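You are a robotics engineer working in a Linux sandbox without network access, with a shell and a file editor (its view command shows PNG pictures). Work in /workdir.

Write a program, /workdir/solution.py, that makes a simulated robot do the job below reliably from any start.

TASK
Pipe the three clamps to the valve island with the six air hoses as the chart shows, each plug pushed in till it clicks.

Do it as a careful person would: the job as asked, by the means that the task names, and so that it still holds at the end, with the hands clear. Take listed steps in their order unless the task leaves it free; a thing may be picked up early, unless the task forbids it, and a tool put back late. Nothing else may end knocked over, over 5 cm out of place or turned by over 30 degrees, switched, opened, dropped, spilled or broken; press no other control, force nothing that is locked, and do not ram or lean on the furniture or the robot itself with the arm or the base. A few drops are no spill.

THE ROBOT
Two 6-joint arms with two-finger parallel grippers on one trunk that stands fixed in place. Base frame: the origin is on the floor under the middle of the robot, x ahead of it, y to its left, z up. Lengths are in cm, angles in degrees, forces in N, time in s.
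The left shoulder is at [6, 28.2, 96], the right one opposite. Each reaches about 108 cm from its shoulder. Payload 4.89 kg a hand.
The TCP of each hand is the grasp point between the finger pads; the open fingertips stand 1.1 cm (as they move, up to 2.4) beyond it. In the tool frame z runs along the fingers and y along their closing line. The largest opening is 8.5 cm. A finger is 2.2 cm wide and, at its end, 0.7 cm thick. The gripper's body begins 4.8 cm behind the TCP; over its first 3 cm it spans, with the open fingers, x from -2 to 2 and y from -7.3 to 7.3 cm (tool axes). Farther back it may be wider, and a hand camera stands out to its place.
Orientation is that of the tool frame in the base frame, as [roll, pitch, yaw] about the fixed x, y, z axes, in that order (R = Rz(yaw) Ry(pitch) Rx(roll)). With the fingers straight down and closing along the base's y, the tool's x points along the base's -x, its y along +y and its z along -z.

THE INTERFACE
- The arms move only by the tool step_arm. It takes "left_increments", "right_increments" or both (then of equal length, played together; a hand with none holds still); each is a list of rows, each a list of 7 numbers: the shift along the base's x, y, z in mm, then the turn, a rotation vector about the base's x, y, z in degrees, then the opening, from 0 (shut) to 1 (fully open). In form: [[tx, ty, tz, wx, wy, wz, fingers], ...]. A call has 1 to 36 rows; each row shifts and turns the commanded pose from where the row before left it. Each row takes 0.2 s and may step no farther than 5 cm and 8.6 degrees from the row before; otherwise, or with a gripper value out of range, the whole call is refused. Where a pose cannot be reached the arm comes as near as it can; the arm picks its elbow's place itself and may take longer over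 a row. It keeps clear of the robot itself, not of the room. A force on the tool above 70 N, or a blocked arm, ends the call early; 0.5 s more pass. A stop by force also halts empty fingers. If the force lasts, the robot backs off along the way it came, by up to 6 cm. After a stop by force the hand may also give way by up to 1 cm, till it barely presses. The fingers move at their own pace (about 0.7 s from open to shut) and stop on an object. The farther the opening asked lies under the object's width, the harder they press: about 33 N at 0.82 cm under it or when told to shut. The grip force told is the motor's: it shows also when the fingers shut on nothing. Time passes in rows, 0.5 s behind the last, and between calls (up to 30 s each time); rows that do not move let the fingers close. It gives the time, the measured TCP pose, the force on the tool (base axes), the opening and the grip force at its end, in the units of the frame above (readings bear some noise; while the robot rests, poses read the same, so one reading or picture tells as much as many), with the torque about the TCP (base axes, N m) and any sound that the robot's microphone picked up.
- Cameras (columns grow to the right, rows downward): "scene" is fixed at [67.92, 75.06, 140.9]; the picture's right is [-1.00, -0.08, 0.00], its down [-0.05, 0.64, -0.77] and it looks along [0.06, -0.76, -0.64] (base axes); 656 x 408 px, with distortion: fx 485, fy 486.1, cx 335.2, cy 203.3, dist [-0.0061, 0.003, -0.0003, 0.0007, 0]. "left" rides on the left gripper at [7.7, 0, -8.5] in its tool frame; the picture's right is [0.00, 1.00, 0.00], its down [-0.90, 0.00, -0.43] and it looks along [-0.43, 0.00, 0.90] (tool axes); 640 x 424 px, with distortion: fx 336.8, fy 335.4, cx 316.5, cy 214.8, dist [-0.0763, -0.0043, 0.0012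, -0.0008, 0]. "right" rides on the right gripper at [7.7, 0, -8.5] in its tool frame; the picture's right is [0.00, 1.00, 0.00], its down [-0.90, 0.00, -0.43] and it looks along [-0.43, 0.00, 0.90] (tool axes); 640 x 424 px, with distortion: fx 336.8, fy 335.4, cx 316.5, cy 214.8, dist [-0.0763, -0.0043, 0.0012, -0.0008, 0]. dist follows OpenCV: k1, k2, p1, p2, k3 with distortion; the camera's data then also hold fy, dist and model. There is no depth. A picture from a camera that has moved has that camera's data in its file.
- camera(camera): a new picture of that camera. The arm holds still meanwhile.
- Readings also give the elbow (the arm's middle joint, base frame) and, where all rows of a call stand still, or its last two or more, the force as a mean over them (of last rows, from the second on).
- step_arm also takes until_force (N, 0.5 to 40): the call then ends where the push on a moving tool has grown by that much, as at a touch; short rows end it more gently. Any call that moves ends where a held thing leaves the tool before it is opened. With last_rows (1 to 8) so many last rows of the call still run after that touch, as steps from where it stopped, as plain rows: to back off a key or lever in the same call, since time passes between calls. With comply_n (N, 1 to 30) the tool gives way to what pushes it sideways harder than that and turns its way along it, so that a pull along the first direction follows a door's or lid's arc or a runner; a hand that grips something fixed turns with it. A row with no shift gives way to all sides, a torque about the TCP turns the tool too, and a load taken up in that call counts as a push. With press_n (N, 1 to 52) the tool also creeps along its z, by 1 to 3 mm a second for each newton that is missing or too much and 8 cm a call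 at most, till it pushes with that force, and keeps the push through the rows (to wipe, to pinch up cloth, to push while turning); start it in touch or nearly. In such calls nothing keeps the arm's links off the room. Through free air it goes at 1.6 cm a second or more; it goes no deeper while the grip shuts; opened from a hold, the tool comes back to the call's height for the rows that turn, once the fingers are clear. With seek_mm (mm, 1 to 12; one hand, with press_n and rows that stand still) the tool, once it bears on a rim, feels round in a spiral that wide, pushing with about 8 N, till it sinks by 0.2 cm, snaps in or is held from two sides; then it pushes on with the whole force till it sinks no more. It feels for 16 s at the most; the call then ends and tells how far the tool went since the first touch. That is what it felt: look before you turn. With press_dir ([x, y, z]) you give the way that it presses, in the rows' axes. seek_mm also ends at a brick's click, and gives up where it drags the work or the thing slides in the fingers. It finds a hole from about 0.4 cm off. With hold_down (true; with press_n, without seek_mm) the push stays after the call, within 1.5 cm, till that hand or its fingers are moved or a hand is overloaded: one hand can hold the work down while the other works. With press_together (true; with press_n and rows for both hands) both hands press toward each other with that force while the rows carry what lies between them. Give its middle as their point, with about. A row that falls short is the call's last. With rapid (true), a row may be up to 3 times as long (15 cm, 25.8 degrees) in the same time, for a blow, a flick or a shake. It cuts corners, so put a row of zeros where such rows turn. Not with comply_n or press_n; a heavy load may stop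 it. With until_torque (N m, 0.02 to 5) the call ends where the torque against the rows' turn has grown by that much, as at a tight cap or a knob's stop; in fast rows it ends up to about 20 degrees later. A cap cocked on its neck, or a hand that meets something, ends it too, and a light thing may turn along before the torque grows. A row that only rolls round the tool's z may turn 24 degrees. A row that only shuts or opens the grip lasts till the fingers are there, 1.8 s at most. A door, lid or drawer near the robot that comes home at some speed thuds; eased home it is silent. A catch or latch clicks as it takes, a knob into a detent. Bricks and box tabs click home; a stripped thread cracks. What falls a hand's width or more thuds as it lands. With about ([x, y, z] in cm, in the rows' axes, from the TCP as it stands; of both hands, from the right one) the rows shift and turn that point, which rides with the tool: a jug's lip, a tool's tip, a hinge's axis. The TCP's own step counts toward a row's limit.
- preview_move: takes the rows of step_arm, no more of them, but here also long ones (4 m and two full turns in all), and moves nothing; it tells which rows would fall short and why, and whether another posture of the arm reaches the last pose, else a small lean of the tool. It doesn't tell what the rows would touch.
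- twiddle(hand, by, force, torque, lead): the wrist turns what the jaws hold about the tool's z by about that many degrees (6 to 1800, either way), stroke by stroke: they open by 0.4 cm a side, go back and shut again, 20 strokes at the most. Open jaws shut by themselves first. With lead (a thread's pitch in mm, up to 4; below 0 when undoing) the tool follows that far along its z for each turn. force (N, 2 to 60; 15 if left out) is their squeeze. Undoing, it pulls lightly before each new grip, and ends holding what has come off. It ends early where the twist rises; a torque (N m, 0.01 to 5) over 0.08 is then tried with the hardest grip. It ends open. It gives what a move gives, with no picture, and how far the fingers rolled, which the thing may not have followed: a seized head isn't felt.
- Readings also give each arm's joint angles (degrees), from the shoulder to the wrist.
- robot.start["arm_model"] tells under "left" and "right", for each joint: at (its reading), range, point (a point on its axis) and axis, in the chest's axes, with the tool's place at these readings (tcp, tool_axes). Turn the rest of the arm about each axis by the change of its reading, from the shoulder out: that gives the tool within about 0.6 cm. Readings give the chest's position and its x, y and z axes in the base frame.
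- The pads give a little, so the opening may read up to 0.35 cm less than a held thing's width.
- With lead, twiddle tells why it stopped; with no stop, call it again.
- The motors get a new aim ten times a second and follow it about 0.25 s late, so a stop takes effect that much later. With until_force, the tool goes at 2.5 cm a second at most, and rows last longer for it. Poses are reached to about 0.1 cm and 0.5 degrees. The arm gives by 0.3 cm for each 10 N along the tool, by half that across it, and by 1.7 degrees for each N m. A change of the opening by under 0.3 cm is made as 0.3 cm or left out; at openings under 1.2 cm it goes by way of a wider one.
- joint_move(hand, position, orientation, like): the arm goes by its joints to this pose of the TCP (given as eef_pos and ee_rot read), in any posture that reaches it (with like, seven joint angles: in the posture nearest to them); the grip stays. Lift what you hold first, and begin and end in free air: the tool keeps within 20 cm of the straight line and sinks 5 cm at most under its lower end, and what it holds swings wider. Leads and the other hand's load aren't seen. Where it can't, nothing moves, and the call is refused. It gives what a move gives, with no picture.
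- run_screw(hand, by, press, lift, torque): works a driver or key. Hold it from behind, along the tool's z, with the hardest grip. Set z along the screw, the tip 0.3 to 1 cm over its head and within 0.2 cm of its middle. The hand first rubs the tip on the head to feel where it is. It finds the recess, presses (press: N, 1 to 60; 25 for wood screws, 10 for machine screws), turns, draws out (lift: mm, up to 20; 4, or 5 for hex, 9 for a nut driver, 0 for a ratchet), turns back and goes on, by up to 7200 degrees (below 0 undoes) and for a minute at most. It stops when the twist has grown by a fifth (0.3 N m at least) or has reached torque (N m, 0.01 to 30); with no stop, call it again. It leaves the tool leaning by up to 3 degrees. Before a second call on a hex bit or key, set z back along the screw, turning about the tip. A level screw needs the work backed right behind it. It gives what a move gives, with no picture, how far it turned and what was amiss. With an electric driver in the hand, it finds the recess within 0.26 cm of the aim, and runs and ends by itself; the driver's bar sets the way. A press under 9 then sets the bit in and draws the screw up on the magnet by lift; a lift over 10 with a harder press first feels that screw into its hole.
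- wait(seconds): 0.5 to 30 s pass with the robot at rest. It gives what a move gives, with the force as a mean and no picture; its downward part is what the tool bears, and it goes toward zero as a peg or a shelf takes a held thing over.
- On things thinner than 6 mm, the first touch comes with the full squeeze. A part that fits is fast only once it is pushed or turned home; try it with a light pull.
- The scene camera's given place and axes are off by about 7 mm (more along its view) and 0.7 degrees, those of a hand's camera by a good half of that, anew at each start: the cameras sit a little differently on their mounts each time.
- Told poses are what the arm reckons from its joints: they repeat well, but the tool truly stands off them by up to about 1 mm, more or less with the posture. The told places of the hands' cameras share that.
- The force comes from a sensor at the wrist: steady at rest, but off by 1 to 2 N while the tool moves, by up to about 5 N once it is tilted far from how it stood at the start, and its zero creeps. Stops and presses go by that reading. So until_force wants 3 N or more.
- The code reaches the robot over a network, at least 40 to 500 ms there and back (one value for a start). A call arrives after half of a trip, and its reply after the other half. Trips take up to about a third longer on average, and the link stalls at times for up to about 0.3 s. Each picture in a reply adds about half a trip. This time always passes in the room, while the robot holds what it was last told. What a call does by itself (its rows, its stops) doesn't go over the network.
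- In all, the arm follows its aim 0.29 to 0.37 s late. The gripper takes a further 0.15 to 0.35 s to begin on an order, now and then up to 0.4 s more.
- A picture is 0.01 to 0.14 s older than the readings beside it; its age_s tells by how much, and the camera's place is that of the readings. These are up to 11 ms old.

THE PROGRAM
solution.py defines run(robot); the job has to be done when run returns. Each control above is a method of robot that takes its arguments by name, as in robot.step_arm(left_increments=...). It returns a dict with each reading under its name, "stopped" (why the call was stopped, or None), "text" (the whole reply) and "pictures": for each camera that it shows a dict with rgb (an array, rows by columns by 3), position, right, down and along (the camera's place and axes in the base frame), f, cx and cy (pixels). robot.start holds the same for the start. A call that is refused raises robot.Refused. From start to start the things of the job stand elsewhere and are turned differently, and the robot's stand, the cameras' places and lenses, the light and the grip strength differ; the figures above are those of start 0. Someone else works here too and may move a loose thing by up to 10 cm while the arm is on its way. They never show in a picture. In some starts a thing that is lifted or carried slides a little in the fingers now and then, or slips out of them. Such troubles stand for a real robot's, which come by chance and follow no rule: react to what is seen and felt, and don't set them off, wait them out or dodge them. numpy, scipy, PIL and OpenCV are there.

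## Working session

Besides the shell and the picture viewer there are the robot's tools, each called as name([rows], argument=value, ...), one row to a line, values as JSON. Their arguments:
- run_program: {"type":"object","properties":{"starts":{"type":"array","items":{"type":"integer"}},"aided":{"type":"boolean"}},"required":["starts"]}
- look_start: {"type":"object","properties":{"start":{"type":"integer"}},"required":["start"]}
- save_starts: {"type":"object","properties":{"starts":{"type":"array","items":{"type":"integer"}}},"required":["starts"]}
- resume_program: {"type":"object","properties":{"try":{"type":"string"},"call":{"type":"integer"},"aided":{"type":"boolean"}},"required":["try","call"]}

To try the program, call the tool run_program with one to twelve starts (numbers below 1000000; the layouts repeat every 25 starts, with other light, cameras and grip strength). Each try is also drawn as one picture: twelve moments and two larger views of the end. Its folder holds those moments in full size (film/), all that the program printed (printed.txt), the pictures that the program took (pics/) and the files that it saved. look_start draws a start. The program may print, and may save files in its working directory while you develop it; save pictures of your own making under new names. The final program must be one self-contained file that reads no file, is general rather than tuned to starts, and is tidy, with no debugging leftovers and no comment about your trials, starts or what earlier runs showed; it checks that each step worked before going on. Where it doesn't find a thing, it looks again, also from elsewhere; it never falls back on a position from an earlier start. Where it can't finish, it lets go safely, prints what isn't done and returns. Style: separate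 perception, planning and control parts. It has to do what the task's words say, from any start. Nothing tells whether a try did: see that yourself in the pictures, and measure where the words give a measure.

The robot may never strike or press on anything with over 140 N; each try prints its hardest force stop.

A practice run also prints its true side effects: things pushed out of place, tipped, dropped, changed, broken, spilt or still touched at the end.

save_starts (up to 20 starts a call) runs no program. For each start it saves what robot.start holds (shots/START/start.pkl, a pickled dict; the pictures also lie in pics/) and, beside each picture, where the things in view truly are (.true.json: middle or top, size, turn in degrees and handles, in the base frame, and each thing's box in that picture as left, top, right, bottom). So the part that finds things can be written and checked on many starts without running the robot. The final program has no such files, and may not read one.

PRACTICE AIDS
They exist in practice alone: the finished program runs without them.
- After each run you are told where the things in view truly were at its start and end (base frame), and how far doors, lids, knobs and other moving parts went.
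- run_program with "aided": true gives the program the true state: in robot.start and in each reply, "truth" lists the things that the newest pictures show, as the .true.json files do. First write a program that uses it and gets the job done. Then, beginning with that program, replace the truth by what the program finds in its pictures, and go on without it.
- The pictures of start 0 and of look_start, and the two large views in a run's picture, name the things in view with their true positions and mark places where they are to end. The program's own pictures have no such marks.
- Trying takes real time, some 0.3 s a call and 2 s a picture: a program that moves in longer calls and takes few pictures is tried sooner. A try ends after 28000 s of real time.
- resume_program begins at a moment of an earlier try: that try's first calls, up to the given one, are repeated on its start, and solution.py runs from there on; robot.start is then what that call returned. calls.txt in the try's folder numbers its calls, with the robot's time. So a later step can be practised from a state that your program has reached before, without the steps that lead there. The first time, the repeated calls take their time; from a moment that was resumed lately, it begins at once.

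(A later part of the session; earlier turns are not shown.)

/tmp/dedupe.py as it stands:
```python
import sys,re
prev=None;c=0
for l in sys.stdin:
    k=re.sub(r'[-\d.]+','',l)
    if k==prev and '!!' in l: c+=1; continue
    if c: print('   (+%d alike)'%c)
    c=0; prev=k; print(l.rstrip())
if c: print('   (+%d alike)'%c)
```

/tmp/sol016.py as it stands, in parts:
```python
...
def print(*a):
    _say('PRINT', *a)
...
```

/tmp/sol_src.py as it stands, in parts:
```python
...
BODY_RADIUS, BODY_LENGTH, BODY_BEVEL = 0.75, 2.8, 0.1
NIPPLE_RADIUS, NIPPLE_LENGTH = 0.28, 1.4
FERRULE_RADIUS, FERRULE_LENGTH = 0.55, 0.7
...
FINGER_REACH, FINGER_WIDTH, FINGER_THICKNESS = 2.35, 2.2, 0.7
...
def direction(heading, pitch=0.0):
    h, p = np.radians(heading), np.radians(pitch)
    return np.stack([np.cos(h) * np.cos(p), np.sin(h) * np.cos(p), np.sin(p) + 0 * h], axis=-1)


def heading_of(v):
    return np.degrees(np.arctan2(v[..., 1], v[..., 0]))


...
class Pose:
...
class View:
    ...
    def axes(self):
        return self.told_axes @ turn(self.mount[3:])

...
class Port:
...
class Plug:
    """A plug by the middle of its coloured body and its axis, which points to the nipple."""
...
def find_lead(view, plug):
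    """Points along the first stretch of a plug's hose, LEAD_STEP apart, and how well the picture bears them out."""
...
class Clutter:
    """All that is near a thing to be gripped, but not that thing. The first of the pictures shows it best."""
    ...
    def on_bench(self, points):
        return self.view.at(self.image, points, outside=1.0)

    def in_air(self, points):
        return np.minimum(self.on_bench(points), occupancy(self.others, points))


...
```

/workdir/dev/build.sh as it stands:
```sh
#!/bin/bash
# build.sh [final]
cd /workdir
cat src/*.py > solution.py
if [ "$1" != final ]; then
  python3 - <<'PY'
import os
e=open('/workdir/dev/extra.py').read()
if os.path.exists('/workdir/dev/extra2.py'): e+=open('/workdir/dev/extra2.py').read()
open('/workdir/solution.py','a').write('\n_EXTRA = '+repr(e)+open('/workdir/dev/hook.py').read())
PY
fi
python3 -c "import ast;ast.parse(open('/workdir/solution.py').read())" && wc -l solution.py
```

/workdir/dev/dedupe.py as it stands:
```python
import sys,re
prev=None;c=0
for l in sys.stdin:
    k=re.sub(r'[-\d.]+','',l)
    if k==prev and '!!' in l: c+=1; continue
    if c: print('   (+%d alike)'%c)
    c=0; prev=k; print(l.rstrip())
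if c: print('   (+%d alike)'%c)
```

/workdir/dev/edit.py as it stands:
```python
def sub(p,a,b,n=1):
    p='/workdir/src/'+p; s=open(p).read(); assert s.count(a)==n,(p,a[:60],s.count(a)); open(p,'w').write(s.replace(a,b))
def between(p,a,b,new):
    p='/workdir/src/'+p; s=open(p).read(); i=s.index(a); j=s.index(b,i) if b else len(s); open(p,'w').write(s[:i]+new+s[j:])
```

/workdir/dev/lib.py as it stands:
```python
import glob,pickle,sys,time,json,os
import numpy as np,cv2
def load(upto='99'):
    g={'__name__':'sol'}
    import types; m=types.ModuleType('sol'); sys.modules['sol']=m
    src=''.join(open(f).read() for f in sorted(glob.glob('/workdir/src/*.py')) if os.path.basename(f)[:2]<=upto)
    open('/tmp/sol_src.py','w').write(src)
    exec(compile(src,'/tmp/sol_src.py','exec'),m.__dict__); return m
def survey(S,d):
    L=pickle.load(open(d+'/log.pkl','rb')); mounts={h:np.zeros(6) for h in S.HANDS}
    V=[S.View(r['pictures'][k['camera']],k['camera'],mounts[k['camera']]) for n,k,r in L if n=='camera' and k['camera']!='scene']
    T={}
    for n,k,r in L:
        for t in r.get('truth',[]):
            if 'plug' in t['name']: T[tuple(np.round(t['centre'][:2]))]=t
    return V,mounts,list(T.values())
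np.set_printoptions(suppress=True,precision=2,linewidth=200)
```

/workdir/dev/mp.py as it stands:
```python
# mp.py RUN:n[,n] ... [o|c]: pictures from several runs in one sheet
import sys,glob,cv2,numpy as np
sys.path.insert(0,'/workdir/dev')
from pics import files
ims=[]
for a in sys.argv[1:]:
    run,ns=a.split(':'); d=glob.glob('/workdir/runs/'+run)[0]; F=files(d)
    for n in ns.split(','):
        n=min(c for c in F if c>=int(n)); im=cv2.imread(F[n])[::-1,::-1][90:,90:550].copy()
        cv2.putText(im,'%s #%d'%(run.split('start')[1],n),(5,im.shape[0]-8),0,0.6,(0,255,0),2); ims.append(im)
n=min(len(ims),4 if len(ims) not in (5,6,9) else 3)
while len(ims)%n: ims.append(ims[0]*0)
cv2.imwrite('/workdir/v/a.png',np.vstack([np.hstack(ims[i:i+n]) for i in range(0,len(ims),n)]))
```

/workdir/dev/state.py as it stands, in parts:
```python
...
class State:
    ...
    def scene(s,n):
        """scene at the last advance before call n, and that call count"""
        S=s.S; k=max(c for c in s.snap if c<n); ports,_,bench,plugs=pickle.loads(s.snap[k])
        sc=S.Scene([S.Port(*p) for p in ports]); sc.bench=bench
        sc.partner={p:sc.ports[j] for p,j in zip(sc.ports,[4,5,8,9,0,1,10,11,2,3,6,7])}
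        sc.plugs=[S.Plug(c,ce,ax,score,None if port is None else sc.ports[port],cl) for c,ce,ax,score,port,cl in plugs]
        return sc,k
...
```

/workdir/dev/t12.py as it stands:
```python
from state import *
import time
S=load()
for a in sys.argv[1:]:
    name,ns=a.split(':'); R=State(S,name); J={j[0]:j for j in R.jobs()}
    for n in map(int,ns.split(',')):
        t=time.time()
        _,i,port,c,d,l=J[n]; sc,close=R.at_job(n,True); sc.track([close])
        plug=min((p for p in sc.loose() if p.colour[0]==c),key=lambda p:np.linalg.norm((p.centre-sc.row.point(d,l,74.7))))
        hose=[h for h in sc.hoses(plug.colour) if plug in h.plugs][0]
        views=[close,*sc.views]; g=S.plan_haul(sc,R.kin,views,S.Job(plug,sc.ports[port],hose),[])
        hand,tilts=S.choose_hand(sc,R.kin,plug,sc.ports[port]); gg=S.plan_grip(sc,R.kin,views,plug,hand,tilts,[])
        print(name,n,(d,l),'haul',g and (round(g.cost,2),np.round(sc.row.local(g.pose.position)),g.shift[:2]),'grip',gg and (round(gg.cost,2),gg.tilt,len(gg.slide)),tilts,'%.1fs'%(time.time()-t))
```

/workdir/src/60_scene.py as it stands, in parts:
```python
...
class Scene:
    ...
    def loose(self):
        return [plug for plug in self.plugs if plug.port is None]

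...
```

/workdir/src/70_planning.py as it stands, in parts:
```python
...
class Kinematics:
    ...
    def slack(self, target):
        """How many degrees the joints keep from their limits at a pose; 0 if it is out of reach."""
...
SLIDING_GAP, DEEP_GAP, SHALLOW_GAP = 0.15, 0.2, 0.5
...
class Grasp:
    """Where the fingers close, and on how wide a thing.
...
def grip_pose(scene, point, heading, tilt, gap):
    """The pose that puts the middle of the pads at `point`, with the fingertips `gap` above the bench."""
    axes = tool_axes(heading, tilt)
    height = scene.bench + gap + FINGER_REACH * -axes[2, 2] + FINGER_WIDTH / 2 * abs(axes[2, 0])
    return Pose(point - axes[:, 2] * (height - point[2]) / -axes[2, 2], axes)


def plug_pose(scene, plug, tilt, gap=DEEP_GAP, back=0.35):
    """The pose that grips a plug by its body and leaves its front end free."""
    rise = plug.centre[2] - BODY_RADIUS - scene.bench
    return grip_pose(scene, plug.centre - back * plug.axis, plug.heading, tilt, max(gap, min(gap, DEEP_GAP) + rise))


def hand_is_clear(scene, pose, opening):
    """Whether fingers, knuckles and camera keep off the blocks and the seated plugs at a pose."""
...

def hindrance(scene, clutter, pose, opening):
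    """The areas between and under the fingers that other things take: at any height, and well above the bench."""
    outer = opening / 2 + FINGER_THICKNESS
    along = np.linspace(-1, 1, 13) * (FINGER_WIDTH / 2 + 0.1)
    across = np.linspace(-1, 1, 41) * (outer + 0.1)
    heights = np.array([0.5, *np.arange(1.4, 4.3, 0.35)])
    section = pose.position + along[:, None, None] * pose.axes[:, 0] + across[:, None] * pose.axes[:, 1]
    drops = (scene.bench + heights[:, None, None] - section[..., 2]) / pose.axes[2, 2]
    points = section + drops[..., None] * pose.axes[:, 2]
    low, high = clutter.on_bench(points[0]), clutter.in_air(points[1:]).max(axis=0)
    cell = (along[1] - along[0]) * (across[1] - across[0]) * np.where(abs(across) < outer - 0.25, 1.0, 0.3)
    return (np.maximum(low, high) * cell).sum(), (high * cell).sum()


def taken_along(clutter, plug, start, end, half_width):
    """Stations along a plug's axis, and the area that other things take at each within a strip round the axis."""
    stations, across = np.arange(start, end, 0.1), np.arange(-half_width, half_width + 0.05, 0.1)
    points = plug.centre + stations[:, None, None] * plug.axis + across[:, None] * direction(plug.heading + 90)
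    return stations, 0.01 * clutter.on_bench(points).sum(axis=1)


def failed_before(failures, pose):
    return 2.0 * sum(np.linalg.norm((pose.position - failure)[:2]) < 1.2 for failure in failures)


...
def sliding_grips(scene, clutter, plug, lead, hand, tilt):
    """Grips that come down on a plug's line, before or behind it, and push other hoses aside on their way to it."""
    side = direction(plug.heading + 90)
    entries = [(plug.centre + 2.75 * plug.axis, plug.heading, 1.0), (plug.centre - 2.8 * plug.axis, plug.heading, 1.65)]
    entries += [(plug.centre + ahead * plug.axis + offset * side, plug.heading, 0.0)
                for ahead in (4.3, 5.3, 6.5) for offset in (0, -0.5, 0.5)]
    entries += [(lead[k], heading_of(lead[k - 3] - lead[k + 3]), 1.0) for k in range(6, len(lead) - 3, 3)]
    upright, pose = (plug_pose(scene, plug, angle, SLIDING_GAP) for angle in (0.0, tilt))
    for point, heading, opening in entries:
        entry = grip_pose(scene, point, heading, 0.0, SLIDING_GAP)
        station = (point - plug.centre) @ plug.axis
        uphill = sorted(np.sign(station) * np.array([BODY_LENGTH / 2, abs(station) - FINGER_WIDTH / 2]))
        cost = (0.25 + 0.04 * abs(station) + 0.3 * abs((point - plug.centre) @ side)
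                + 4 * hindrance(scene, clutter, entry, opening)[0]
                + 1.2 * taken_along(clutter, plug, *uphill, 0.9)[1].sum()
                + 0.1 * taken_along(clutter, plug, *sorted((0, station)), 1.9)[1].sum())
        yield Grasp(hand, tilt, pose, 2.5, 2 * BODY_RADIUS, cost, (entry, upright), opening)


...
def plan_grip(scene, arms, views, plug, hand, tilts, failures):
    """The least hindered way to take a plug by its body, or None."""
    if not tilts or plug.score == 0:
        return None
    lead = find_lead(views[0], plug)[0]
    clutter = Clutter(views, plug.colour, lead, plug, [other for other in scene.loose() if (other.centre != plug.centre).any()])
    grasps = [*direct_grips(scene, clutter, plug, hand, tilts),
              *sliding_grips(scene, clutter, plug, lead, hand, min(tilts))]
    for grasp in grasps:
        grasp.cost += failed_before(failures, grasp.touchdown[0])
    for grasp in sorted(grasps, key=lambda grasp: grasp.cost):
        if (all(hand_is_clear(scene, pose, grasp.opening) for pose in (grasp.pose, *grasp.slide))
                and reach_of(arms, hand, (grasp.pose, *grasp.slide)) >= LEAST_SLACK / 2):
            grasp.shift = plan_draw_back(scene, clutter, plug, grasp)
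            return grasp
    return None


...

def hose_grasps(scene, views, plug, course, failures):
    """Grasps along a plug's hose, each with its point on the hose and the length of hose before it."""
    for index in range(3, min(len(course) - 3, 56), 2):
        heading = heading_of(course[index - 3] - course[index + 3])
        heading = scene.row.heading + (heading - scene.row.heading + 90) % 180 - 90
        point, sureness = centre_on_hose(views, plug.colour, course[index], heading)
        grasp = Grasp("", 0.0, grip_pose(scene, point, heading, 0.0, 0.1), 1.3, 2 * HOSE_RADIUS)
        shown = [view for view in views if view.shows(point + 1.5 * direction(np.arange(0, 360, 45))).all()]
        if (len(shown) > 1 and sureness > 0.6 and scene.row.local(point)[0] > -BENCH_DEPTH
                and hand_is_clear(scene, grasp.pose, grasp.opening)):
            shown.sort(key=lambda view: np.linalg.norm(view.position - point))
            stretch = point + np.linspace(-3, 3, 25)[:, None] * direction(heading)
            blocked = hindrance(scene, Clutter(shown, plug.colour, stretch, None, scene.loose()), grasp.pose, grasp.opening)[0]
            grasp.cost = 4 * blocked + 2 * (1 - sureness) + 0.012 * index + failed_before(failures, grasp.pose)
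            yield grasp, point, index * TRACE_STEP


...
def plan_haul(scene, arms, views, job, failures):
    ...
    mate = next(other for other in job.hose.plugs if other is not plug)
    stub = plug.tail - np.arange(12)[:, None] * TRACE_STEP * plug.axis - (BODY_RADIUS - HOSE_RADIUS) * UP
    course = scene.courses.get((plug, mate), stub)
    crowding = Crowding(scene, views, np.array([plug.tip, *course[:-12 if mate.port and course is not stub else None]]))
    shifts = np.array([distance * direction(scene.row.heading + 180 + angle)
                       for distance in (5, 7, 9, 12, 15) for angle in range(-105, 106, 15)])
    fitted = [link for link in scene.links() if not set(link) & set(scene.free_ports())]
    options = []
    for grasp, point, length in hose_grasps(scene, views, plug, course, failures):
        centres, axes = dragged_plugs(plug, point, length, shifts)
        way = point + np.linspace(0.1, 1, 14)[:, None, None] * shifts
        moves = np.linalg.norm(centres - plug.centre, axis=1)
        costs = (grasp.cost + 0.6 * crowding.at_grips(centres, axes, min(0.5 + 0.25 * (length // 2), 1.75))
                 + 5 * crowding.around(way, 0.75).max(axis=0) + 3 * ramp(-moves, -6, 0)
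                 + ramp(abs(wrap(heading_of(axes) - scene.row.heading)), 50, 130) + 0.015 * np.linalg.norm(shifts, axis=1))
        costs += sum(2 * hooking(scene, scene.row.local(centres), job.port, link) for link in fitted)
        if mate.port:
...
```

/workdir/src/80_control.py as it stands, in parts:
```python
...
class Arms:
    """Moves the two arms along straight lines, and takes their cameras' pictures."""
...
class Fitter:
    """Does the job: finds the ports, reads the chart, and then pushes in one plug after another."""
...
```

```bash
cd /workdir; python3 dev/mp.py 019_start116:241,242 019_start109:175,176 019_start108:133,134; python3 dev/brief.py -a '019_start116' | python3 dev/dedupe.py | cut -c1-260 | head -70
```

```text
===== 019_start116  chart ok bench 74.03 real 1839 cpu 81 calls 509
#23 9 r(-6.1,3.4,h23) 9 c0.00 r15 o2.7 z2.75 held p0 s0.92 -0.03,-0.10,-0.00 SNAP
#38 11 r(-4.8,-1.2,h24) 3 c0.13 l15 o2.7 z2.75 held p-0 s0.96 -0.19,-0.01,-0.03 SNAP
#53 10 r(-5.4,13.7,h37) 5 c1.15 r15 o2.7 z2.75 !! something lies under the fingers
#61 10 r(-5.4,13.7,h37) 5 c2.77 haul0.32 HAUL@(-10,10)by(-7,2) l0 o1.3 z2.45
#73 10 r(-11.5,14.8,h32) 5 c0.56 r15 o2.5 z2.70 SLIDE-3.2/1.0 BACK3.7 held p-0 s0.88 0.51,-0.08,0.04 SNAP
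#91 7 r(-12.8,17.3,h57) 1 c0.00 l15 o2.7 z2.75 held p0 s0.92 0.07,-0.03,-0.00 SNAP
#106 1 b(-7.1,-8.8,h-2) 8 c0.00 r15 o2.7 z2.75 held p-0 s0.96 -0.05,-0.13,-0.01 SNAP
#121 2 b(-4.4,-3.1,h17) 2 c0.00 l15 o2.7 z2.75 held p1 s0.96 0.01,-0.01,0.00 SNAP
#136 0 b(-3.7,-29.7,h-38) 6 c0.00 r15 o2.7 z2.75 held p-0 s1.00 -0.09,-0.09,-0.01 SNAP
#151 3 b(-8.6,-25.4,h-57) 10 c0.00 r15 o2.7 z2.75 held p0 s0.96 -0.11,-0.12,-0.01 SNAP
#166 5 b(-15.8,24.4,h-25) 4 c0.00 l15 o2.7 z2.75 held p-0 s1.00 -0.16,-0.04,-0.02 SNAP
#181 4 b(-11.5,28.5,h59) 0 c0.00 l15 o2.7 z2.75 held p0 s0.83 -0.09,-0.02,-0.02 SNAP
#196 6 r(-12.4,-15.2,h-0) 7 c0.37 r0 o2.5 z2.50 SLIDE3.1/1.0 held p1 s0.92 -0.65,-0.09,-0.16 PUTDOWN(-8,-6)h0 !! a red plug did not go in
#212 8 r(-5.7,-14.5,h-2) 11 c0.95 r0 o2.5 z2.50 SLIDE-4.7/1.0 BACK6.0 GUARD held p1 s1.00 0.08,-0.05,0.02 NOSNAP NOSNAP NOCLICK
#231 seats g-0.09 g-0.12 g-0.15 g-0.10 g-0.16 g-0.09 g-0.18 g0.47 g-0.13 g-0.11 g-0.08
#231 8 PRESS 11 r15 o2.6 z5.99 SNAP
#241 6 r(-4.7,-0.2,h44) 7 nogrip nogrip nogrip nohaul !! the fingers cannot get at a red plug
   (+21 alike)
#373 6 r(-4.6,-0.4,h43) 7 raised 0.3 nogrip nogrip nogrip nohaul !! the fingers cannot get at a red plug
#379 6 r(-4.7,-0.2,h44) 7 nogrip nogrip nogrip nohaul !! the fingers cannot get at a red plug
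   (+20 alike)
#505 6 r(-4.6,-0.3,h44) 7 nogrip nogrip nogrip nohaul !! the fingers cannot get at a red plug !! Not finished (too many attempts): counted from the left, these ports have no plug clicked
```

View /workdir/v/a.png

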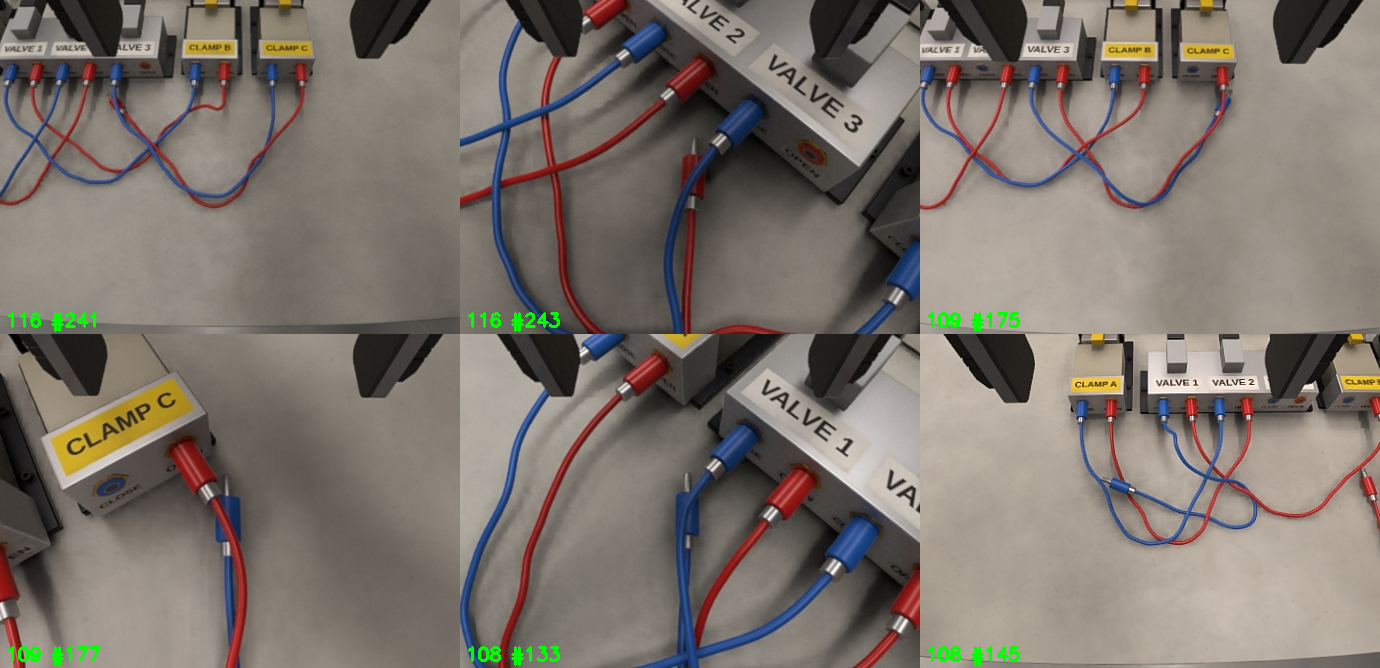

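```bash
cd /workdir/dev && cp -r ../src ../dev/src_019 && python3 - <<'E'
from edit import *
f='70_planning.py'
between(f,'def hindrance(','def taken_along(','''def hindrance(scene, clutter, pose, opening, between=1.0):
    """The areas that other things take under the fingers and, weighted, between them: at any height, and well above the bench."""
    outer = opening / 2 + FINGER_THICKNESS
    along = np.linspace(-1, 1, 13) * (FINGER_WIDTH / 2 + 0.1)
    across = np.linspace(-1, 1, 41) * (outer + 0.1)
    heights = np.array([0.5, *np.arange(1.4, 4.3, 0.35)])
    section = pose.position + along[:, None, None] * pose.axes[:, 0] + across[:, None] * pose.axes[:, 1]
    drops = (scene.bench + heights[:, None, None] - section[..., 2]) / pose.axes[2, 2]
    points = section + drops[..., None] * pose.axes[:, 2]
    low, high = clutter.on_bench(points[0]), clutter.in_air(points[1:]).max(axis=0)
    weights = np.select([abs(across) < opening / 2, abs(across) < outer - 0.25], [between, 1.0], 0.3)
    cell = (along[1] - along[0]) * (across[1] - across[0]) * weights
    return (np.maximum(low, high) * cell).sum(), (high * cell).sum()


''')
sub(f,'''    return 2.0 * sum(np.linalg.norm((pose.position - failure)[:2]) < 1.2 for failure in failures)
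''','''    return 2.0 * sum(np.exp(-(np.linalg.norm((pose.position - failure)[:2]) / 1.8) ** 2) for failure in failures)


def clutter_round(scene, views, plug, lead):
    return Clutter(views, plug.colour, lead, plug, [other for other in scene.loose() if (other.centre != plug.centre).any()])
''')
sub(f,'''    clutter = Clutter(views, plug.colour, lead, plug, [other for other in scene.loose() if (other.centre != plug.centre).any()])
    grasps =''','''    clutter = clutter_round(scene, views, plug, lead)
    grasps =''')
sub(f,'''    upright, pose = (plug_pose(scene, plug, angle, SLIDING_GAP) for angle in (0.0, tilt))
    for point, heading, opening in entries:
        entry = grip_pose(scene, point, heading, 0.0, SLIDING_GAP)
        station = (point - plug.centre) @ plug.axis
''','''    for point, heading, opening in entries:
        entry = grip_pose(scene, point, heading, 0.0, SLIDING_GAP)
        station = (point - plug.centre) @ plug.axis
        upright, pose = (plug_pose(scene, plug, angle, SLIDING_GAP, 0.65 if station > 0 else 0.2) for angle in (0.0, tilt))
''')
sub(f,'''def hose_grasps(scene''','''def facing_row(scene, heading):
    """Of a heading and its reverse, the one that points more towards the ports."""
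    return scene.row.heading + (heading - scene.row.heading + 90) % 180 - 90


def end_grasps(scene, views, plug, failures):
    """Grasps along a plug that are only good for dragging it. A hose that hangs over it may come between the fingers."""
    if plug.score == 0:
        return
    clutter = clutter_round(scene, views, plug, find_lead(views[0], plug)[0])
    for station, radius in ((-2.6, FERRULE_RADIUS), (-1.6, BODY_RADIUS), (0, BODY_RADIUS), (1.6, BODY_RADIUS), (2.6, NIPPLE_RADIUS)):
        point, grasps = plug.centre + station * plug.axis, []
        for room, offset in ((0.9, 0), (1.5, 0), (1.5, 0.3), (1.5, -0.3), (2.2, 0.65), (2.2, -0.65)):
            pose = grip_pose(scene, point + offset * direction(plug.heading + 90), facing_row(scene, plug.heading), 0.0, DEEP_GAP)
            anywhere, high = hindrance(scene, clutter, pose, 2 * radius + room, between=0.15)
            cost = 0.5 + 0.2 * room + 3 * anywhere + failed_before(failures, pose)
            if hand_is_clear(scene, pose, 2 * radius + room):
                grasps.append(Grasp("", 0.0, pose, 2 * radius + room, 2 * radius, cost))
        if grasps:
            yield min(grasps, key=lambda grasp: grasp.cost), point, 0.0


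def hose_grasps(scene''')
sub(f,'''        heading = heading_of(course[index - 3] - course[index + 3])
        heading = scene.row.heading + (heading - scene.row.heading + 90) % 180 - 90
''','''        heading = facing_row(scene, heading_of(course[index - 3] - course[index + 3]))
''')
sub(f,'''in hose_grasps(scene, views, plug, course, failures):''','''in (*end_grasps(scene, views, plug, failures), *hose_grasps(scene, views, plug, course, failures)):''')
E
sed -i "s/np.round(sc.row.local(g.pose.position)),g.shift\[:2\])/np.round(sc.row.local(g.pose.position),1),g.shift[:2],g.opening,g.width)/" t12.py
python3 t12.py 019_start116:241 019_start109:175 019_start108:133 2>&1 | tail; python3 brief.py -a '019_start109' '019_start108' | python3 dedupe.py | cut -c1-220
```

```text
019_start116 241 (-4.7, -0.2) haul (np.float64(2.4), array([-6.8, -1.8]), array([ 0.01, -7.  ]), 2.6, 1.1) grip None [15.0, 0.0, 25.0] 1.2s
019_start109 175 (-4.1, -27.5) haul (np.float64(1.63), array([ -6.2, -26.1]), array([-3.5 ,  6.06]), 2.0, 1.1) grip None [15.0, 0.0, 25.0] 1.4s
Traceback (most recent call last):
  File "/workdir/dev/t12.py", line 8, in <module>
    _,i,port,c,d,l=J[n]; sc,close=R.at_job(n,True); sc.track([close])
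                   ~^^^
KeyError: 133
===== 019_start108  chart ok bench 73.97 real 1267 cpu 30 calls 242
#23 7 r(-6.7,1.3,h11) 9 c0.00 r15 o2.7 z2.75 held p-0 s0.96 -0.15,0.16,-0.02 SNAP
#38 9 r(-7.4,5.1,h46) 3 c0.00 l15 o2.7 z2.75 held p0 s0.96 -0.12,0.09,-0.01 SNAP
#53 11 r(-10.9,11.4,h-3) 5 c0.00 r15 o2.7 z2.75 held p0 s1.00 -0.03,0.14,-0.01 SNAP
#68 10 r(-9.0,16.9,h40) 1 c0.00 l15 o2.7 z2.75 held p0 s0.83 -0.12,0.11,-0.02 SNAP
#83 4 b(-4.4,28.4,h-10) 4 c0.00 l15 o2.7 z2.75 held p-0 s0.96 -0.01,0.11,-0.01 SNAP
#98 3 b(-5.9,28.1,h44) 0 c0.00 l15 o2.7 z2.75 held p0 s0.88 -0.11,0.15,-0.01 SNAP
#113 2 b(-10.3,-9.7,h-35) 2 c0.45 r0 o2.5 z2.50 SLIDE3.1/1.0 held p1 s0.79 0.09,0.13,0.04 seek[0.94,-0.04,-0.05] SNAP
#131 5 b(-5.3,15.1,h43) 8 c0.63 r15 o2.7 z2.75 BACK2.0 GUARD UNHOOK GUARD !! a hose holds a blue plug back
#146 5 b(-11.7,21.5,h66) 8 raised 1.0 c1.06 haul1.44 HAUL@(-14,17)by(-10,6) l0 o1.3 z2.45 GUARD SNAG
#160 5 b(-14.5,21.9,h73) 8 c0.89 r0 o2.5 z2.50 SLIDE4.6/0.0 held p-1 s1.00 -0.22,0.18,-0.04 SNAP
#177 0 b(-21.7,-17.8,h10) 6 c0.51 r0 o2.5 z2.50 SLIDE3.1/1.0 held p-0 s0.79 -0.09,0.13,-0.01 SNAP
#194 1 b(-19.6,-25.1,h-83) 10 c0.00 r15 o2.7 z2.75 held p0 s0.92 0.11,0.14,0.00 SNAP
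#209 6 r(-12.2,-13.3,h1) 7 c0.00 r15 o2.7 z2.75 held p-0 s0.96 -0.02,0.15,-0.01 SNAP
#224 8 r(-8.5,-19.6,h-39) 11 c0.97 r0 o2.5 z2.50 SLIDE-3.2/1.0 held p-0 s0.88 0.09,0.11,-0.01 SNAP
#241 seats g-0.05 g-0.05 g-0.04 g-0.07 g-0.05 g-0.08 g-0.08 g-0.09 g-0.09 g-0.06 g-0.08 g-0.05 !! DONE
===== 019_start109  chart ok bench 74.03 real 1463 cpu 39 calls 326
#26 1 b(-9.8,-8.1,h7) 8 c0.00 r15 o2.7 z2.75 held p-0 s0.96 0.02,0.02,-0.00 SNAP
#41 0 b(-7.9,-1.2,h36) 2 c0.07 l15 o2.7 z2.75 BACK1.2 held p-0 s0.88 0.01,-0.01,-0.01 SNAP
#57 6 r(-10.2,-12.7,h22) 7 c0.00 l15 o2.7 z2.75 held p-0 s0.92 -0.02,-0.01,-0.01 SNAP
#72 9 r(-6.7,-17.4,h-31) 11 c0.00 r15 o2.7 z2.75 held p0 s0.96 -0.08,-0.04,-0.00 SNAP
#87 7 r(-6.9,6.4,h-20) 3 c0.00 l15 o2.7 z2.75 held p-0 s0.88 -0.08,-0.03,-0.01 SNAP
#102 10 r(-6.4,0.3,h-30) 9 c0.00 r15 o2.7 z2.75 held p0 s0.96 -0.06,-0.03,-0.01 SNAP
#117 8 r(-11.5,12.9,h-8) 5 c0.00 l15 o2.7 z2.75 BACK0.7 held p-0 s0.96 -0.05,-0.01,-0.01 SNAP
#133 11 r(-9.5,17.9,h41) 1 c0.00 l15 o2.7 z2.75 held p0 s0.83 0.05,-0.03,-0.00 SNAP
#148 4 b(2.9,-32.6,h-7) 6 nogrip nogrip nogrip haul0.43 HAUL@(-3,-32)by(-7,0) r0 o1.3 z2.45
#160 4 b(-1.6,-36.8,h1) 6 c0.00 r15 o2.7 z2.75 held p1 s0.96 0.02,-0.03,0.01 SNAP
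#175 2 b(-4.1,-27.5,h-33) 10 nogrip nogrip nogrip haul3.11 HAUL@(-19,-17)by(-3,6) r0 o1.3 z2.45 !! something lies under the fingers
   (+3 alike)
#211 5 b(-12.0,26.8,h-0) 4 c0.00 l15 o2.7 z2.75 held p0 s0.88 -0.01,-0.04,-0.01 SNAP
#226 3 b(-11.3,30.1,h60) 0 c0.00 l15 o2.7 z2.75 held p0 s0.79 0.04,-0.01,-0.01 SNAP
#241 2 b(-4.4,-27.4,h-31) 10 nogrip nogrip nogrip haul3.87 HAUL@(-16,-19)by(-7,2) r0 o1.3 z2.45 !! something lies under the fingers
   (+1 alike)
#259 2 b(-5.1,-27.6,h-35) 10 c6.57 haul4.73 HAUL@(-13,-21)by(-2,7) r0 o1.3 z2.45 !! something lies under the fingers
   (+2 alike)
#286 2 b(-6.0,-28.1,h-41) 10 c5.15 haul4.79 r15 o2.7 z2.75 !! something lies under the fingers
#294 2 b(-8.4,-28.0,h-63) 10 c0.36 r0 o2.5 z2.50 SLIDE3.1/1.0 held p-1 s1.00 -0.68,-0.06,-0.06 PUTDOWN(-8,-20)h-0 !! a blue plug did not go in
#310 2 b(-7.0,-18.9,h-48) 10 c0.00 r15 o2.7 z2.75 held p-1 s0.96 -0.05,-0.03,-0.03 SNAP
#325 seats g-0.14 g-0.12 g-0.15 g-0.14 g-0.12 g-0.13 g-0.14 g-0.14 g-0.13 g-0.08 g-0.18 g-0.17 !! DONE
```

```bash
cd /workdir/dev && cat > mkresume.py <<'E'
# mkresume.py ROUNDS RUN:CALL ... : extra2.py that makes the program go on from the advance at those calls (chosen by the robot's time)
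import sys,pickle,glob
states=[]
for a in sys.argv[2:]:
    run,call=a.split(':')
    d=glob.glob('/workdir/runs/'+run)[0]; snap=pickle.load(open(d+'/snap.pkl','rb')); k=max(c for c in snap if c<=int(call))
    st,L=pickle.load(open(d+'/log.pkl','rb')); keep={a:st[a] for a in ('arm_model','chest position','chest axes')}
    t=[r['time'] for _,_,r in L[:k] if 'time' in r][-1]
    states.append((t,keep,snap[k])); print(run,'resume at call',k,'time',t)
open('/workdir/dev/extra2.py','w').write('''
_STATES = _pickle.loads(%r)
_init = Arms.__init__
def _i(s, robot):
    global _PORTS, _BENCH, _PLUGS
    _, st, snap = min(_STATES, key=lambda e: abs(e[0] - robot.start['time']))
    _PORTS, mounts, _BENCH, _PLUGS = _pickle.loads(snap)
    robot.start = dict(robot.start, **st); _init(s, robot); s.mounts.update(mounts)
Arms.__init__ = _i
def _ports(s): return [Port(*p) for p in _PORTS], []
def _chart(s, v):
    sc = s.scene; sc.partner = {p: sc.ports[j] for p, j in zip(sc.ports, [4,5,8,9,0,1,10,11,2,3,6,7])}; sc.bench = _BENCH
    sc.plugs = [Plug(c, ce, ax, score, None if port is None else sc.ports[port], cl) for c, ce, ax, score, port, cl in _PLUGS]
Fitter.find_ports = _ports; Fitter.read_chart = _chart; Fitter.measure_bench = lambda s: None
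Fitter.MAX_ROUNDS = %d
''' % (pickle.dumps(states), int(sys.argv[1])))
E
python3 mkresume.py 5 019_start116:241 019_start109:175; ./build.sh; sed -n '/^JOB 8 r(-5.7/,/^JOB seats/p' ../runs/019_start116/log.txt | cut -c1-230; ls ../runs | tail -15
```

```text
019_start116 resume at call 238 time 629.2
019_start109 resume at call 172 time 477.4
1963 solution.py
JOB 8 r(-5.7,-14.5,h-2) 11 [ 88.53 -31.81  78.02]
  #213 t554(3) lr n8     
  #214 cam right
  inspect r(82.68 -19.22 74.78 h-0 p0.0 s0.75)
NOTE c0.95
  take [ 82.33 -19.22  76.53]
NOTE r0 o2.5 z2.50 SLIDE-4.7/1.0 BACK6.0
  #215 t556(2) r n9  [ 77.64 -19.17  79.  ] [-179.8    0.3 -175.6] F[-0.1, -0.3, 0.4] o1.00/0   
  #216 t559(4) r n9 {'until_force': 4} [ 77.53 -19.29  76.55] [ 179.8   -0.1 -175.6] F[-0.3, 0.6, 0.5] o1.00/0   
  #217 t560(2) r n1  [ 77.53 -19.28  76.55] [ 179.8   -0.1 -175.6] F[-0.3, 0.2, 0.7] o2.52/0   
  #218 t564(16) r n18 {'until_force': 6.0} [ 81.77 -19.31  76.43] [ 179.9    0.  -179.6] F[0.3, 0.2, 0.0] o2.56/2  stopped in row 18 (right hand): the force on the tool changed by as much as was asked; the commanded pose now  
  #219 t566(5) r n1  [ 81.68 -19.36  76.46] [ 179.9    0.  -179.6] F[0.9, -1.9, 1.4] o1.48/31   
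  #220 t569(13) r n14 {'until_force': 6.0} [ 75.69 -19.28  76.81] [ 179.9    0.  -179.5] F[-0.2, -0.1, -0.5] o1.48/30   
  #221 t581(35) r n13 {'until_force': 6.0} [ 82.56 -31.8   79.74] [179.9   0.  179.9] F[-0.2, 0.2, 0.3] o1.48/31   
  #222 cam right
NOTE held p1 s1.00 0.08,-0.05,0.02
  ring [-0.    0.03 -0.09]
  #223 t582(4) r n3  [ 84.14 -31.73  79.57] [179.9  -0.4 179.9] F[-0.9, 0.5, 0.1] o1.48/31   
  #224 t586(10) r n17 {'until_force': 12.0} [ 85.35 -31.63  79.51] [-179.7   -1.2  179.2] F[-5.5, 2.1, -0.2] o1.48/31   
  #225 t592(10) r n25 {'until_force': 30.0} [ 85.94 -31.63  79.48] [-179.7   -1.9  179.1] F[-13.4, 1.1, 0.2] o1.48/30   
  #226 t599(11) r n30 {'until_force': 30.0} [ 86.54 -31.67  79.41] [-179.7   -1.4  179.2] F[1.6, 2.9, -3.1] o1.48/31   
NOTE NOCLICK
  #227 t600(2) r n1  [ 86.54 -31.66  79.42] [-179.8   -1.6  179.2] F[0.0, 0.1, 0.3] o2.64/0   
  #228 t605(4) r n22 {'until_force': 4.5} [ 86.51 -31.76  90.13] [-179.8   -0.8  179.2] F[-0.4, -0.3, 0.1] o2.64/0   
  #229 t608(3) lr n11     
  #230 cam left
  #231 cam right
JOB seats
016_start4
017_start22
018_start22
019_start102
019_start103
019_start106
019_start107
019_start108
019_start109
019_start110
019_start113
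019_start116
019_start117
019_start119
019_start122
```

```bash
cd /workdir/dev && python3 - <<'E'
from state import *
S=load(); R=State(S,'019_start116')
print(R.kin['right'].limits, R.kin['right'].home)
for n in (221,223,224,225,226):
    r=R.L[n-1][2]; print(n,r['right_joint angles'],r['right_eef_pos'],r['right_elbow']); 
    ax=S.Rotation.from_euler('xyz',r['right_ee_rot'],degrees=True).as_matrix()
    print(R.kin['right'].slack(S.Pose(np.array(r['right_eef_pos']),ax)), R.kin['right'].slack(S.Pose(np.array(r['right_eef_pos'])+(0,0,8),ax)))
print(R.L[225][2]['text'])
import glob
# elbow angle and pitch deviation at each push
rows=[]
for d in sorted(glob.glob('/workdir/runs/01[69]_*')):
    try: st,L=pickle.load(open(d+'/log.pkl','rb'))
    except: continue
    for i,(nm,k,r) in enumerate(L):
        if k.get('until_force')==30.0:
            h='left' if 'left_increments' in k else 'right'
            p=L[i-2][2] if 'time' in L[i-2][2] else L[i-1][2]
            if h+'_ee_rot' not in p: continue
            rows.append((r[h+'_joint angles'][3],r[h+'_ee_rot'][1],r[h+'_ee_rot'][1]-p[h+'_ee_rot'][1],r[h+'_eef_pos'][0],r[h+'_eef_pos'][1],'snap' in str(r.get('heard')),d[-9:],i+1))
rows.sort()
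for r in rows[:12]+rows[-6:]: print(r)
E
```

```text
[[-170.  170.]
 [ -95.  112.]
 [   2.  164.]
 [ -66.  273.]
 [-170.  170.]
 [-175.  175.]] [  5.03  16.09  90.57 106.68  90.02   5.07]
221 [-2.4, 49.3, 0.0, 71.1, 120.4, 89.9, -2.3] [82.56, -31.8, 79.74] [38.2, -42.69, 123.71]
62.6989766551822 65.47276515561738
223 [-2.3, 51.6, 0.0, 66.6, 117.8, 90.0, -2.2] [84.14, -31.73, 79.57] [39.3, -42.61, 122.4]
60.403451338335564 61.05070492118067
224 [-2.1, 53.7, 0.0, 62.5, 115.0, 90.3, -1.3] [85.35, -31.63, 79.51] [40.2, -42.49, 121.21]
58.34848103837254 56.70600217188052
225 [-2.1, 54.9, 0.0, 59.9, 112.9, 90.4, -1.2] [85.94, -31.63, 79.48] [40.8, -42.61, 120.4]
57.17656391887936 54.11679034978505
226 [-2.1, 55.5, 0.0, 59.0, 113.0, 90.3, -1.3] [86.54, -31.67, 79.41] [41.0, -42.6, 120.08]
56.5400283751195 53.09806897643905
time: 598.7
left_eef_pos: [51.96, 41.96, 108.01]
left_ee_rot: [-179.7, 0.1, 179.7]
left_force: [-0.3, -0.7, 0.6]
left_wrist_torque: [0.12, -0.06, 0.0]
left_opening: 8.52
left_finger_force: 0.0
left_joint angles: [-17.1, -6.5, 0.0, 105.3, 98.8, 89.7, -17.4]
left_elbow: [1.59, 39.89, 138.19]
right_eef_pos: [86.54, -31.67, 79.41]
right_ee_rot: [-179.7, -1.4, 179.2]
right_force: [1.6, 2.9, -3.1]
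right_wrist_torque: [0.0, 0.27, 0.09]
right_opening: 1.48
right_finger_force: 30.8
right_joint angles: [-2.1, 55.5, 0.0, 59.0, 113.0, 90.3, -1.3]
right_elbow: [41.0, -42.6, 120.08]
right joints allow a turn about the tool's z of: [170.0, -170.0]
chest position: [0.0, -0.0, 96.0]
chest axes: [[1.0, 0.0, -0.0002], [0.0, 1.0, 0.0], [0.0002, 0.0, 1.0]]
(15.1, -5.0, -2.9, 81.86, 5.95, True, '_start108', 126)
(30.3, -0.2, -0.5, 81.67, -5.64, True, '6_start23', 95)
(30.4, -0.8, -0.10000000000000009, 81.76, 4.95, True, '6_start24', 204)
(34.9, -0.6, -0.6, 86.84, -6.41, True, '16_start4', 192)
(36.6, 14.1, -0.3000000000000007, 86.42, 5.0, True, '16_start4', 67)
(37.0, 1.3, 0.5, 86.98, 5.93, True, '6_start21', 151)
(37.7, -0.6, -0.3, 81.82, -2.02, True, '_start106', 188)
(39.9, 0.0, -0.2, 86.87, -8.98, True, '_start103', 186)
(40.5, -0.1, -0.5, 86.77, 8.98, True, '16_start4', 160)
(41.5, -0.6, -0.6, 81.88, 0.01, True, '16_start1', 212)
(42.5, 14.1, -0.8000000000000007, 86.57, -2.07, True, '6_start21', 181)
(43.9, -0.3, -0.3, 81.92, 1.0, True, '6_start24', 189)
(96.6, 14.5, -0.3000000000000007, 76.46, -31.61, True, '_start119', 131)
(97.4, 15.0, -0.40000000000000036, 76.5, 33.4, True, '_start110', 173)
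(97.7, 14.2, -0.6000000000000014, 76.44, 37.58, True, '6_start10', 171)
(98.0, 14.8, -0.29999999999999893, 75.86, -31.6, True, '6_start15', 154)
(98.4, 14.7, -0.10000000000000142, 76.35, 37.6, True, '_start110', 158)
(100.3, 24.9, -0.5, 75.35, -20.58, True, '6_start15', 205)
```

resume_program(try="019_start116", call=238)

```text
start 116: the program ran to its end; ended at 771 s after 62 calls; force stops 0; side effects: none; picture: runs/020_start116/film.png
truly, at the start (base frame, cm): blue air hose middle [62.8, 27.1, 74.3]; blue hose plug middle [75.0, 24.0, 74.7], turned -115.0 degrees; blue hose plug middle [73.0, 19.6, 74.7], turned -115.0 degrees; red air hose middle [71.7, 4.1, 74.3]; red hose plug middle [79.9, 13.2, 74.7], turned -58.0 degrees; red hose plug middle [83.4, 9.4, 74.7], turned -53.0 degrees; red air hose middle [71.0, -5.0, 74.7]; red hose plug middle [82.7, -1.0, 74.7], turned 113.0 degrees; red hose plug middle [82.5, -6.3, 74.8], turned 77.0 degrees; blue air hose middle [69.6, -10.3, 74.3]; blue hose plug middle [82.1, -8.5, 74.7], turned -93.0 degrees; blue hose plug middle [81.8, -13.3, 74.7], turned -93.0 degrees; red air hose middle [70.7, -30.8, 74.6]; red hose plug middle [77.8, -20.6, 74.8], turned -48.0 degrees; red hose plug middle [81.5, -24.0, 74.8], turned -49.0 degrees; blue air hose middle [73.9, -29.0, 74.3]
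truly, at the end (base frame, cm): blue air hose middle [76.2, 12.7, 76.2]; blue hose plug middle [87.6, 22.6, 78.0], turned -90.0 degrees; blue hose plug middle [87.5, 3.0, 78.0], turned -90.0 degrees; red air hose middle [76.2, 8.8, 75.9]; red hose plug middle [87.6, 18.4, 78.0], turned -90.0 degrees; red hose plug middle [87.5, -1.0, 78.0], turned -90.0 degrees; red air hose middle [79.0, -7.0, 76.0]; red hose plug middle [87.5, -20.6, 78.0], turned 89.0 degrees; red hose plug middle [87.5, 7.0, 78.0], turned 91.0 degrees; blue air hose middle [77.6, -2.9, 76.2]; blue hose plug middle [87.5, 11.0, 78.0], turned -90.0 degrees; blue hose plug middle [87.5, -16.4, 78.0], turned -90.0 degrees; red air hose middle [75.7, -32.2, 77.3]; red hose plug middle [87.5, -31.6, 78.0], turned 91.0 degrees; red hose plug middle [83.6, -23.9, 75.0], turned 122.0 degrees; blue air hose middle [76.9, -17.9, 76.1]
PRINT Looking again: a red plug did not go in | PRINT Looking again: the fingers cannot get at a red plug | PRINT Not finished (too many attempts): counted from the left, these p | real 299 cpu 5 calls 62
```

resume_program(try="019_start109", call=172)

```text
start 109: the program ran to its end; ended at 647 s after 61 calls; force stops 0; side effects: none; picture: runs/021_start109/film.png
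truly, at the start (base frame, cm): blue air hose middle [59.7, 34.8, 74.3]; blue hose plug middle [72.0, 37.2, 74.7], turned -90.0 degrees; blue hose plug middle [72.0, 32.4, 74.7], turned -90.0 degrees; red air hose middle [60.6, 21.9, 74.3]; red hose plug middle [73.3, 23.0, 74.7], turned -93.0 degrees; red hose plug middle [72.5, 18.4, 74.7], turned -98.0 degrees; red air hose middle [64.5, 13.5, 74.3]; red hose plug middle [77.1, 11.7, 74.7], turned -110.0 degrees; red hose plug middle [75.2, 7.4, 74.7], turned -108.0 degrees; blue air hose middle [61.6, -1.7, 74.3]; blue hose plug middle [73.6, 2.2, 74.7], turned -83.0 degrees; blue hose plug middle [74.1, -2.6, 74.7], turned -83.0 degrees; red air hose middle [63.2, -14.0, 74.3]; red hose plug middle [73.7, -7.1, 74.7], turned -68.0 degrees; red hose plug middle [75.5, -11.5, 74.7], turned -68.0 degrees; blue air hose middle [74.4, -28.2, 74.3]
truly, at the end (base frame, cm): blue air hose middle [71.2, 22.7, 76.2]; blue hose plug middle [82.5, 32.6, 78.0], turned -90.0 degrees; blue hose plug middle [82.6, 13.0, 78.0], turned -90.0 degrees; red air hose middle [71.2, 18.7, 76.0]; red hose plug middle [82.6, 28.4, 78.0], turned -90.0 degrees; red hose plug middle [82.5, 9.0, 78.0], turned -90.0 degrees; red air hose middle [72.8, 3.8, 76.3]; red hose plug middle [82.6, 17.0, 78.0], turned -90.0 degrees; red hose plug middle [82.5, -10.6, 78.0], turned -90.0 degrees; blue air hose middle [72.6, 6.6, 76.2]; blue hose plug middle [82.6, 21.0, 78.0], turned -90.0 degrees; blue hose plug middle [82.5, -6.4, 78.0], turned -90.0 degrees; red air hose middle [71.7, -10.3, 76.2]; red hose plug middle [82.5, 1.0, 78.0], turned -90.0 degrees; red hose plug middle [82.5, -21.6, 78.0], turned -91.0 degrees; blue air hose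 middle [73.0, -6.3, 77.1]
PRINT All six hoses are fitted as the chart shows. | real 288 cpu 7 calls 61
```

```bash
cd /workdir; python3 dev/brief.py -a '020_*' '021_*' | cut -c1-250; python3 dev/mp.py 020_start116:2,4,14,16,28,30,44,46
```

```text
===== 020_start116  real 299 cpu 5 calls 62
#3 6 r(-4.7,-0.3,h44) 7 nogrip nogrip nogrip haul2.43 HAUL@(-7,-2)by(0,-7) r0 o2.6 z2.55 BACK7.0 
#15 6 r(-1.7,-4.9,h42) 7 c0.25 r25 o2.7 z2.79 BACK1.1 held p-15 s0.83 -0.00,-0.11,0.11 PUTDOWN(-13,-15)h0 !! a red plug did not go in 
#30 6 r(-1.3,-18.3,h26) 7 raised 0.3 nogrip nogrip nogrip haul4.13 HAUL@(-15,-16)by(-4,-14) r0 o1.3 z2.45 GUARD SNAG 
#44 6 r(-2.5,-15.0,h124) 7 nogrip nogrip nogrip nohaul !! the fingers cannot get at a red plug 
#50 6 r(-1.6,-15.5,h47) 7 nogrip nogrip nogrip haul4.11 HAUL@(-16,-21)by(4,-14) r0 o1.3 z2.45 SNAG !! Not finished (too many attempts): counted from the left, these ports have no plug clicked  
===== 021_start109  real 288 cpu 7 calls 61
#3 2 b(-4.1,-27.5,h-33) 10 nogrip nogrip nogrip haul1.64 HAUL@(-6,-26)by(-3,6) r0 o2.0 z2.55 BACK7.0 
#15 2 b(-9.8,-18.0,h-72) 10 c0.00 r15 o2.7 z2.75 held p0 s0.96 -0.09,-0.02,-0.01 SNAP 
#30 5 b(-12.0,26.8,h-0) 4 c0.00 l15 o2.7 z2.75 held p0 s0.83 -0.06,-0.03,-0.01 SNAP 
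#45 3 b(-11.4,30.0,h61) 0 c0.00 l15 o2.7 z2.75 held p0 s0.75 0.06,-0.01,-0.00 SNAP 
#60 seats g-0.12 g-0.11 g-0.12 g-0.10 g-0.10 g-0.12 g-0.13 g-0.13 g-0.11 g-0.11 g-0.14 g-0.15 !! DONE 
```

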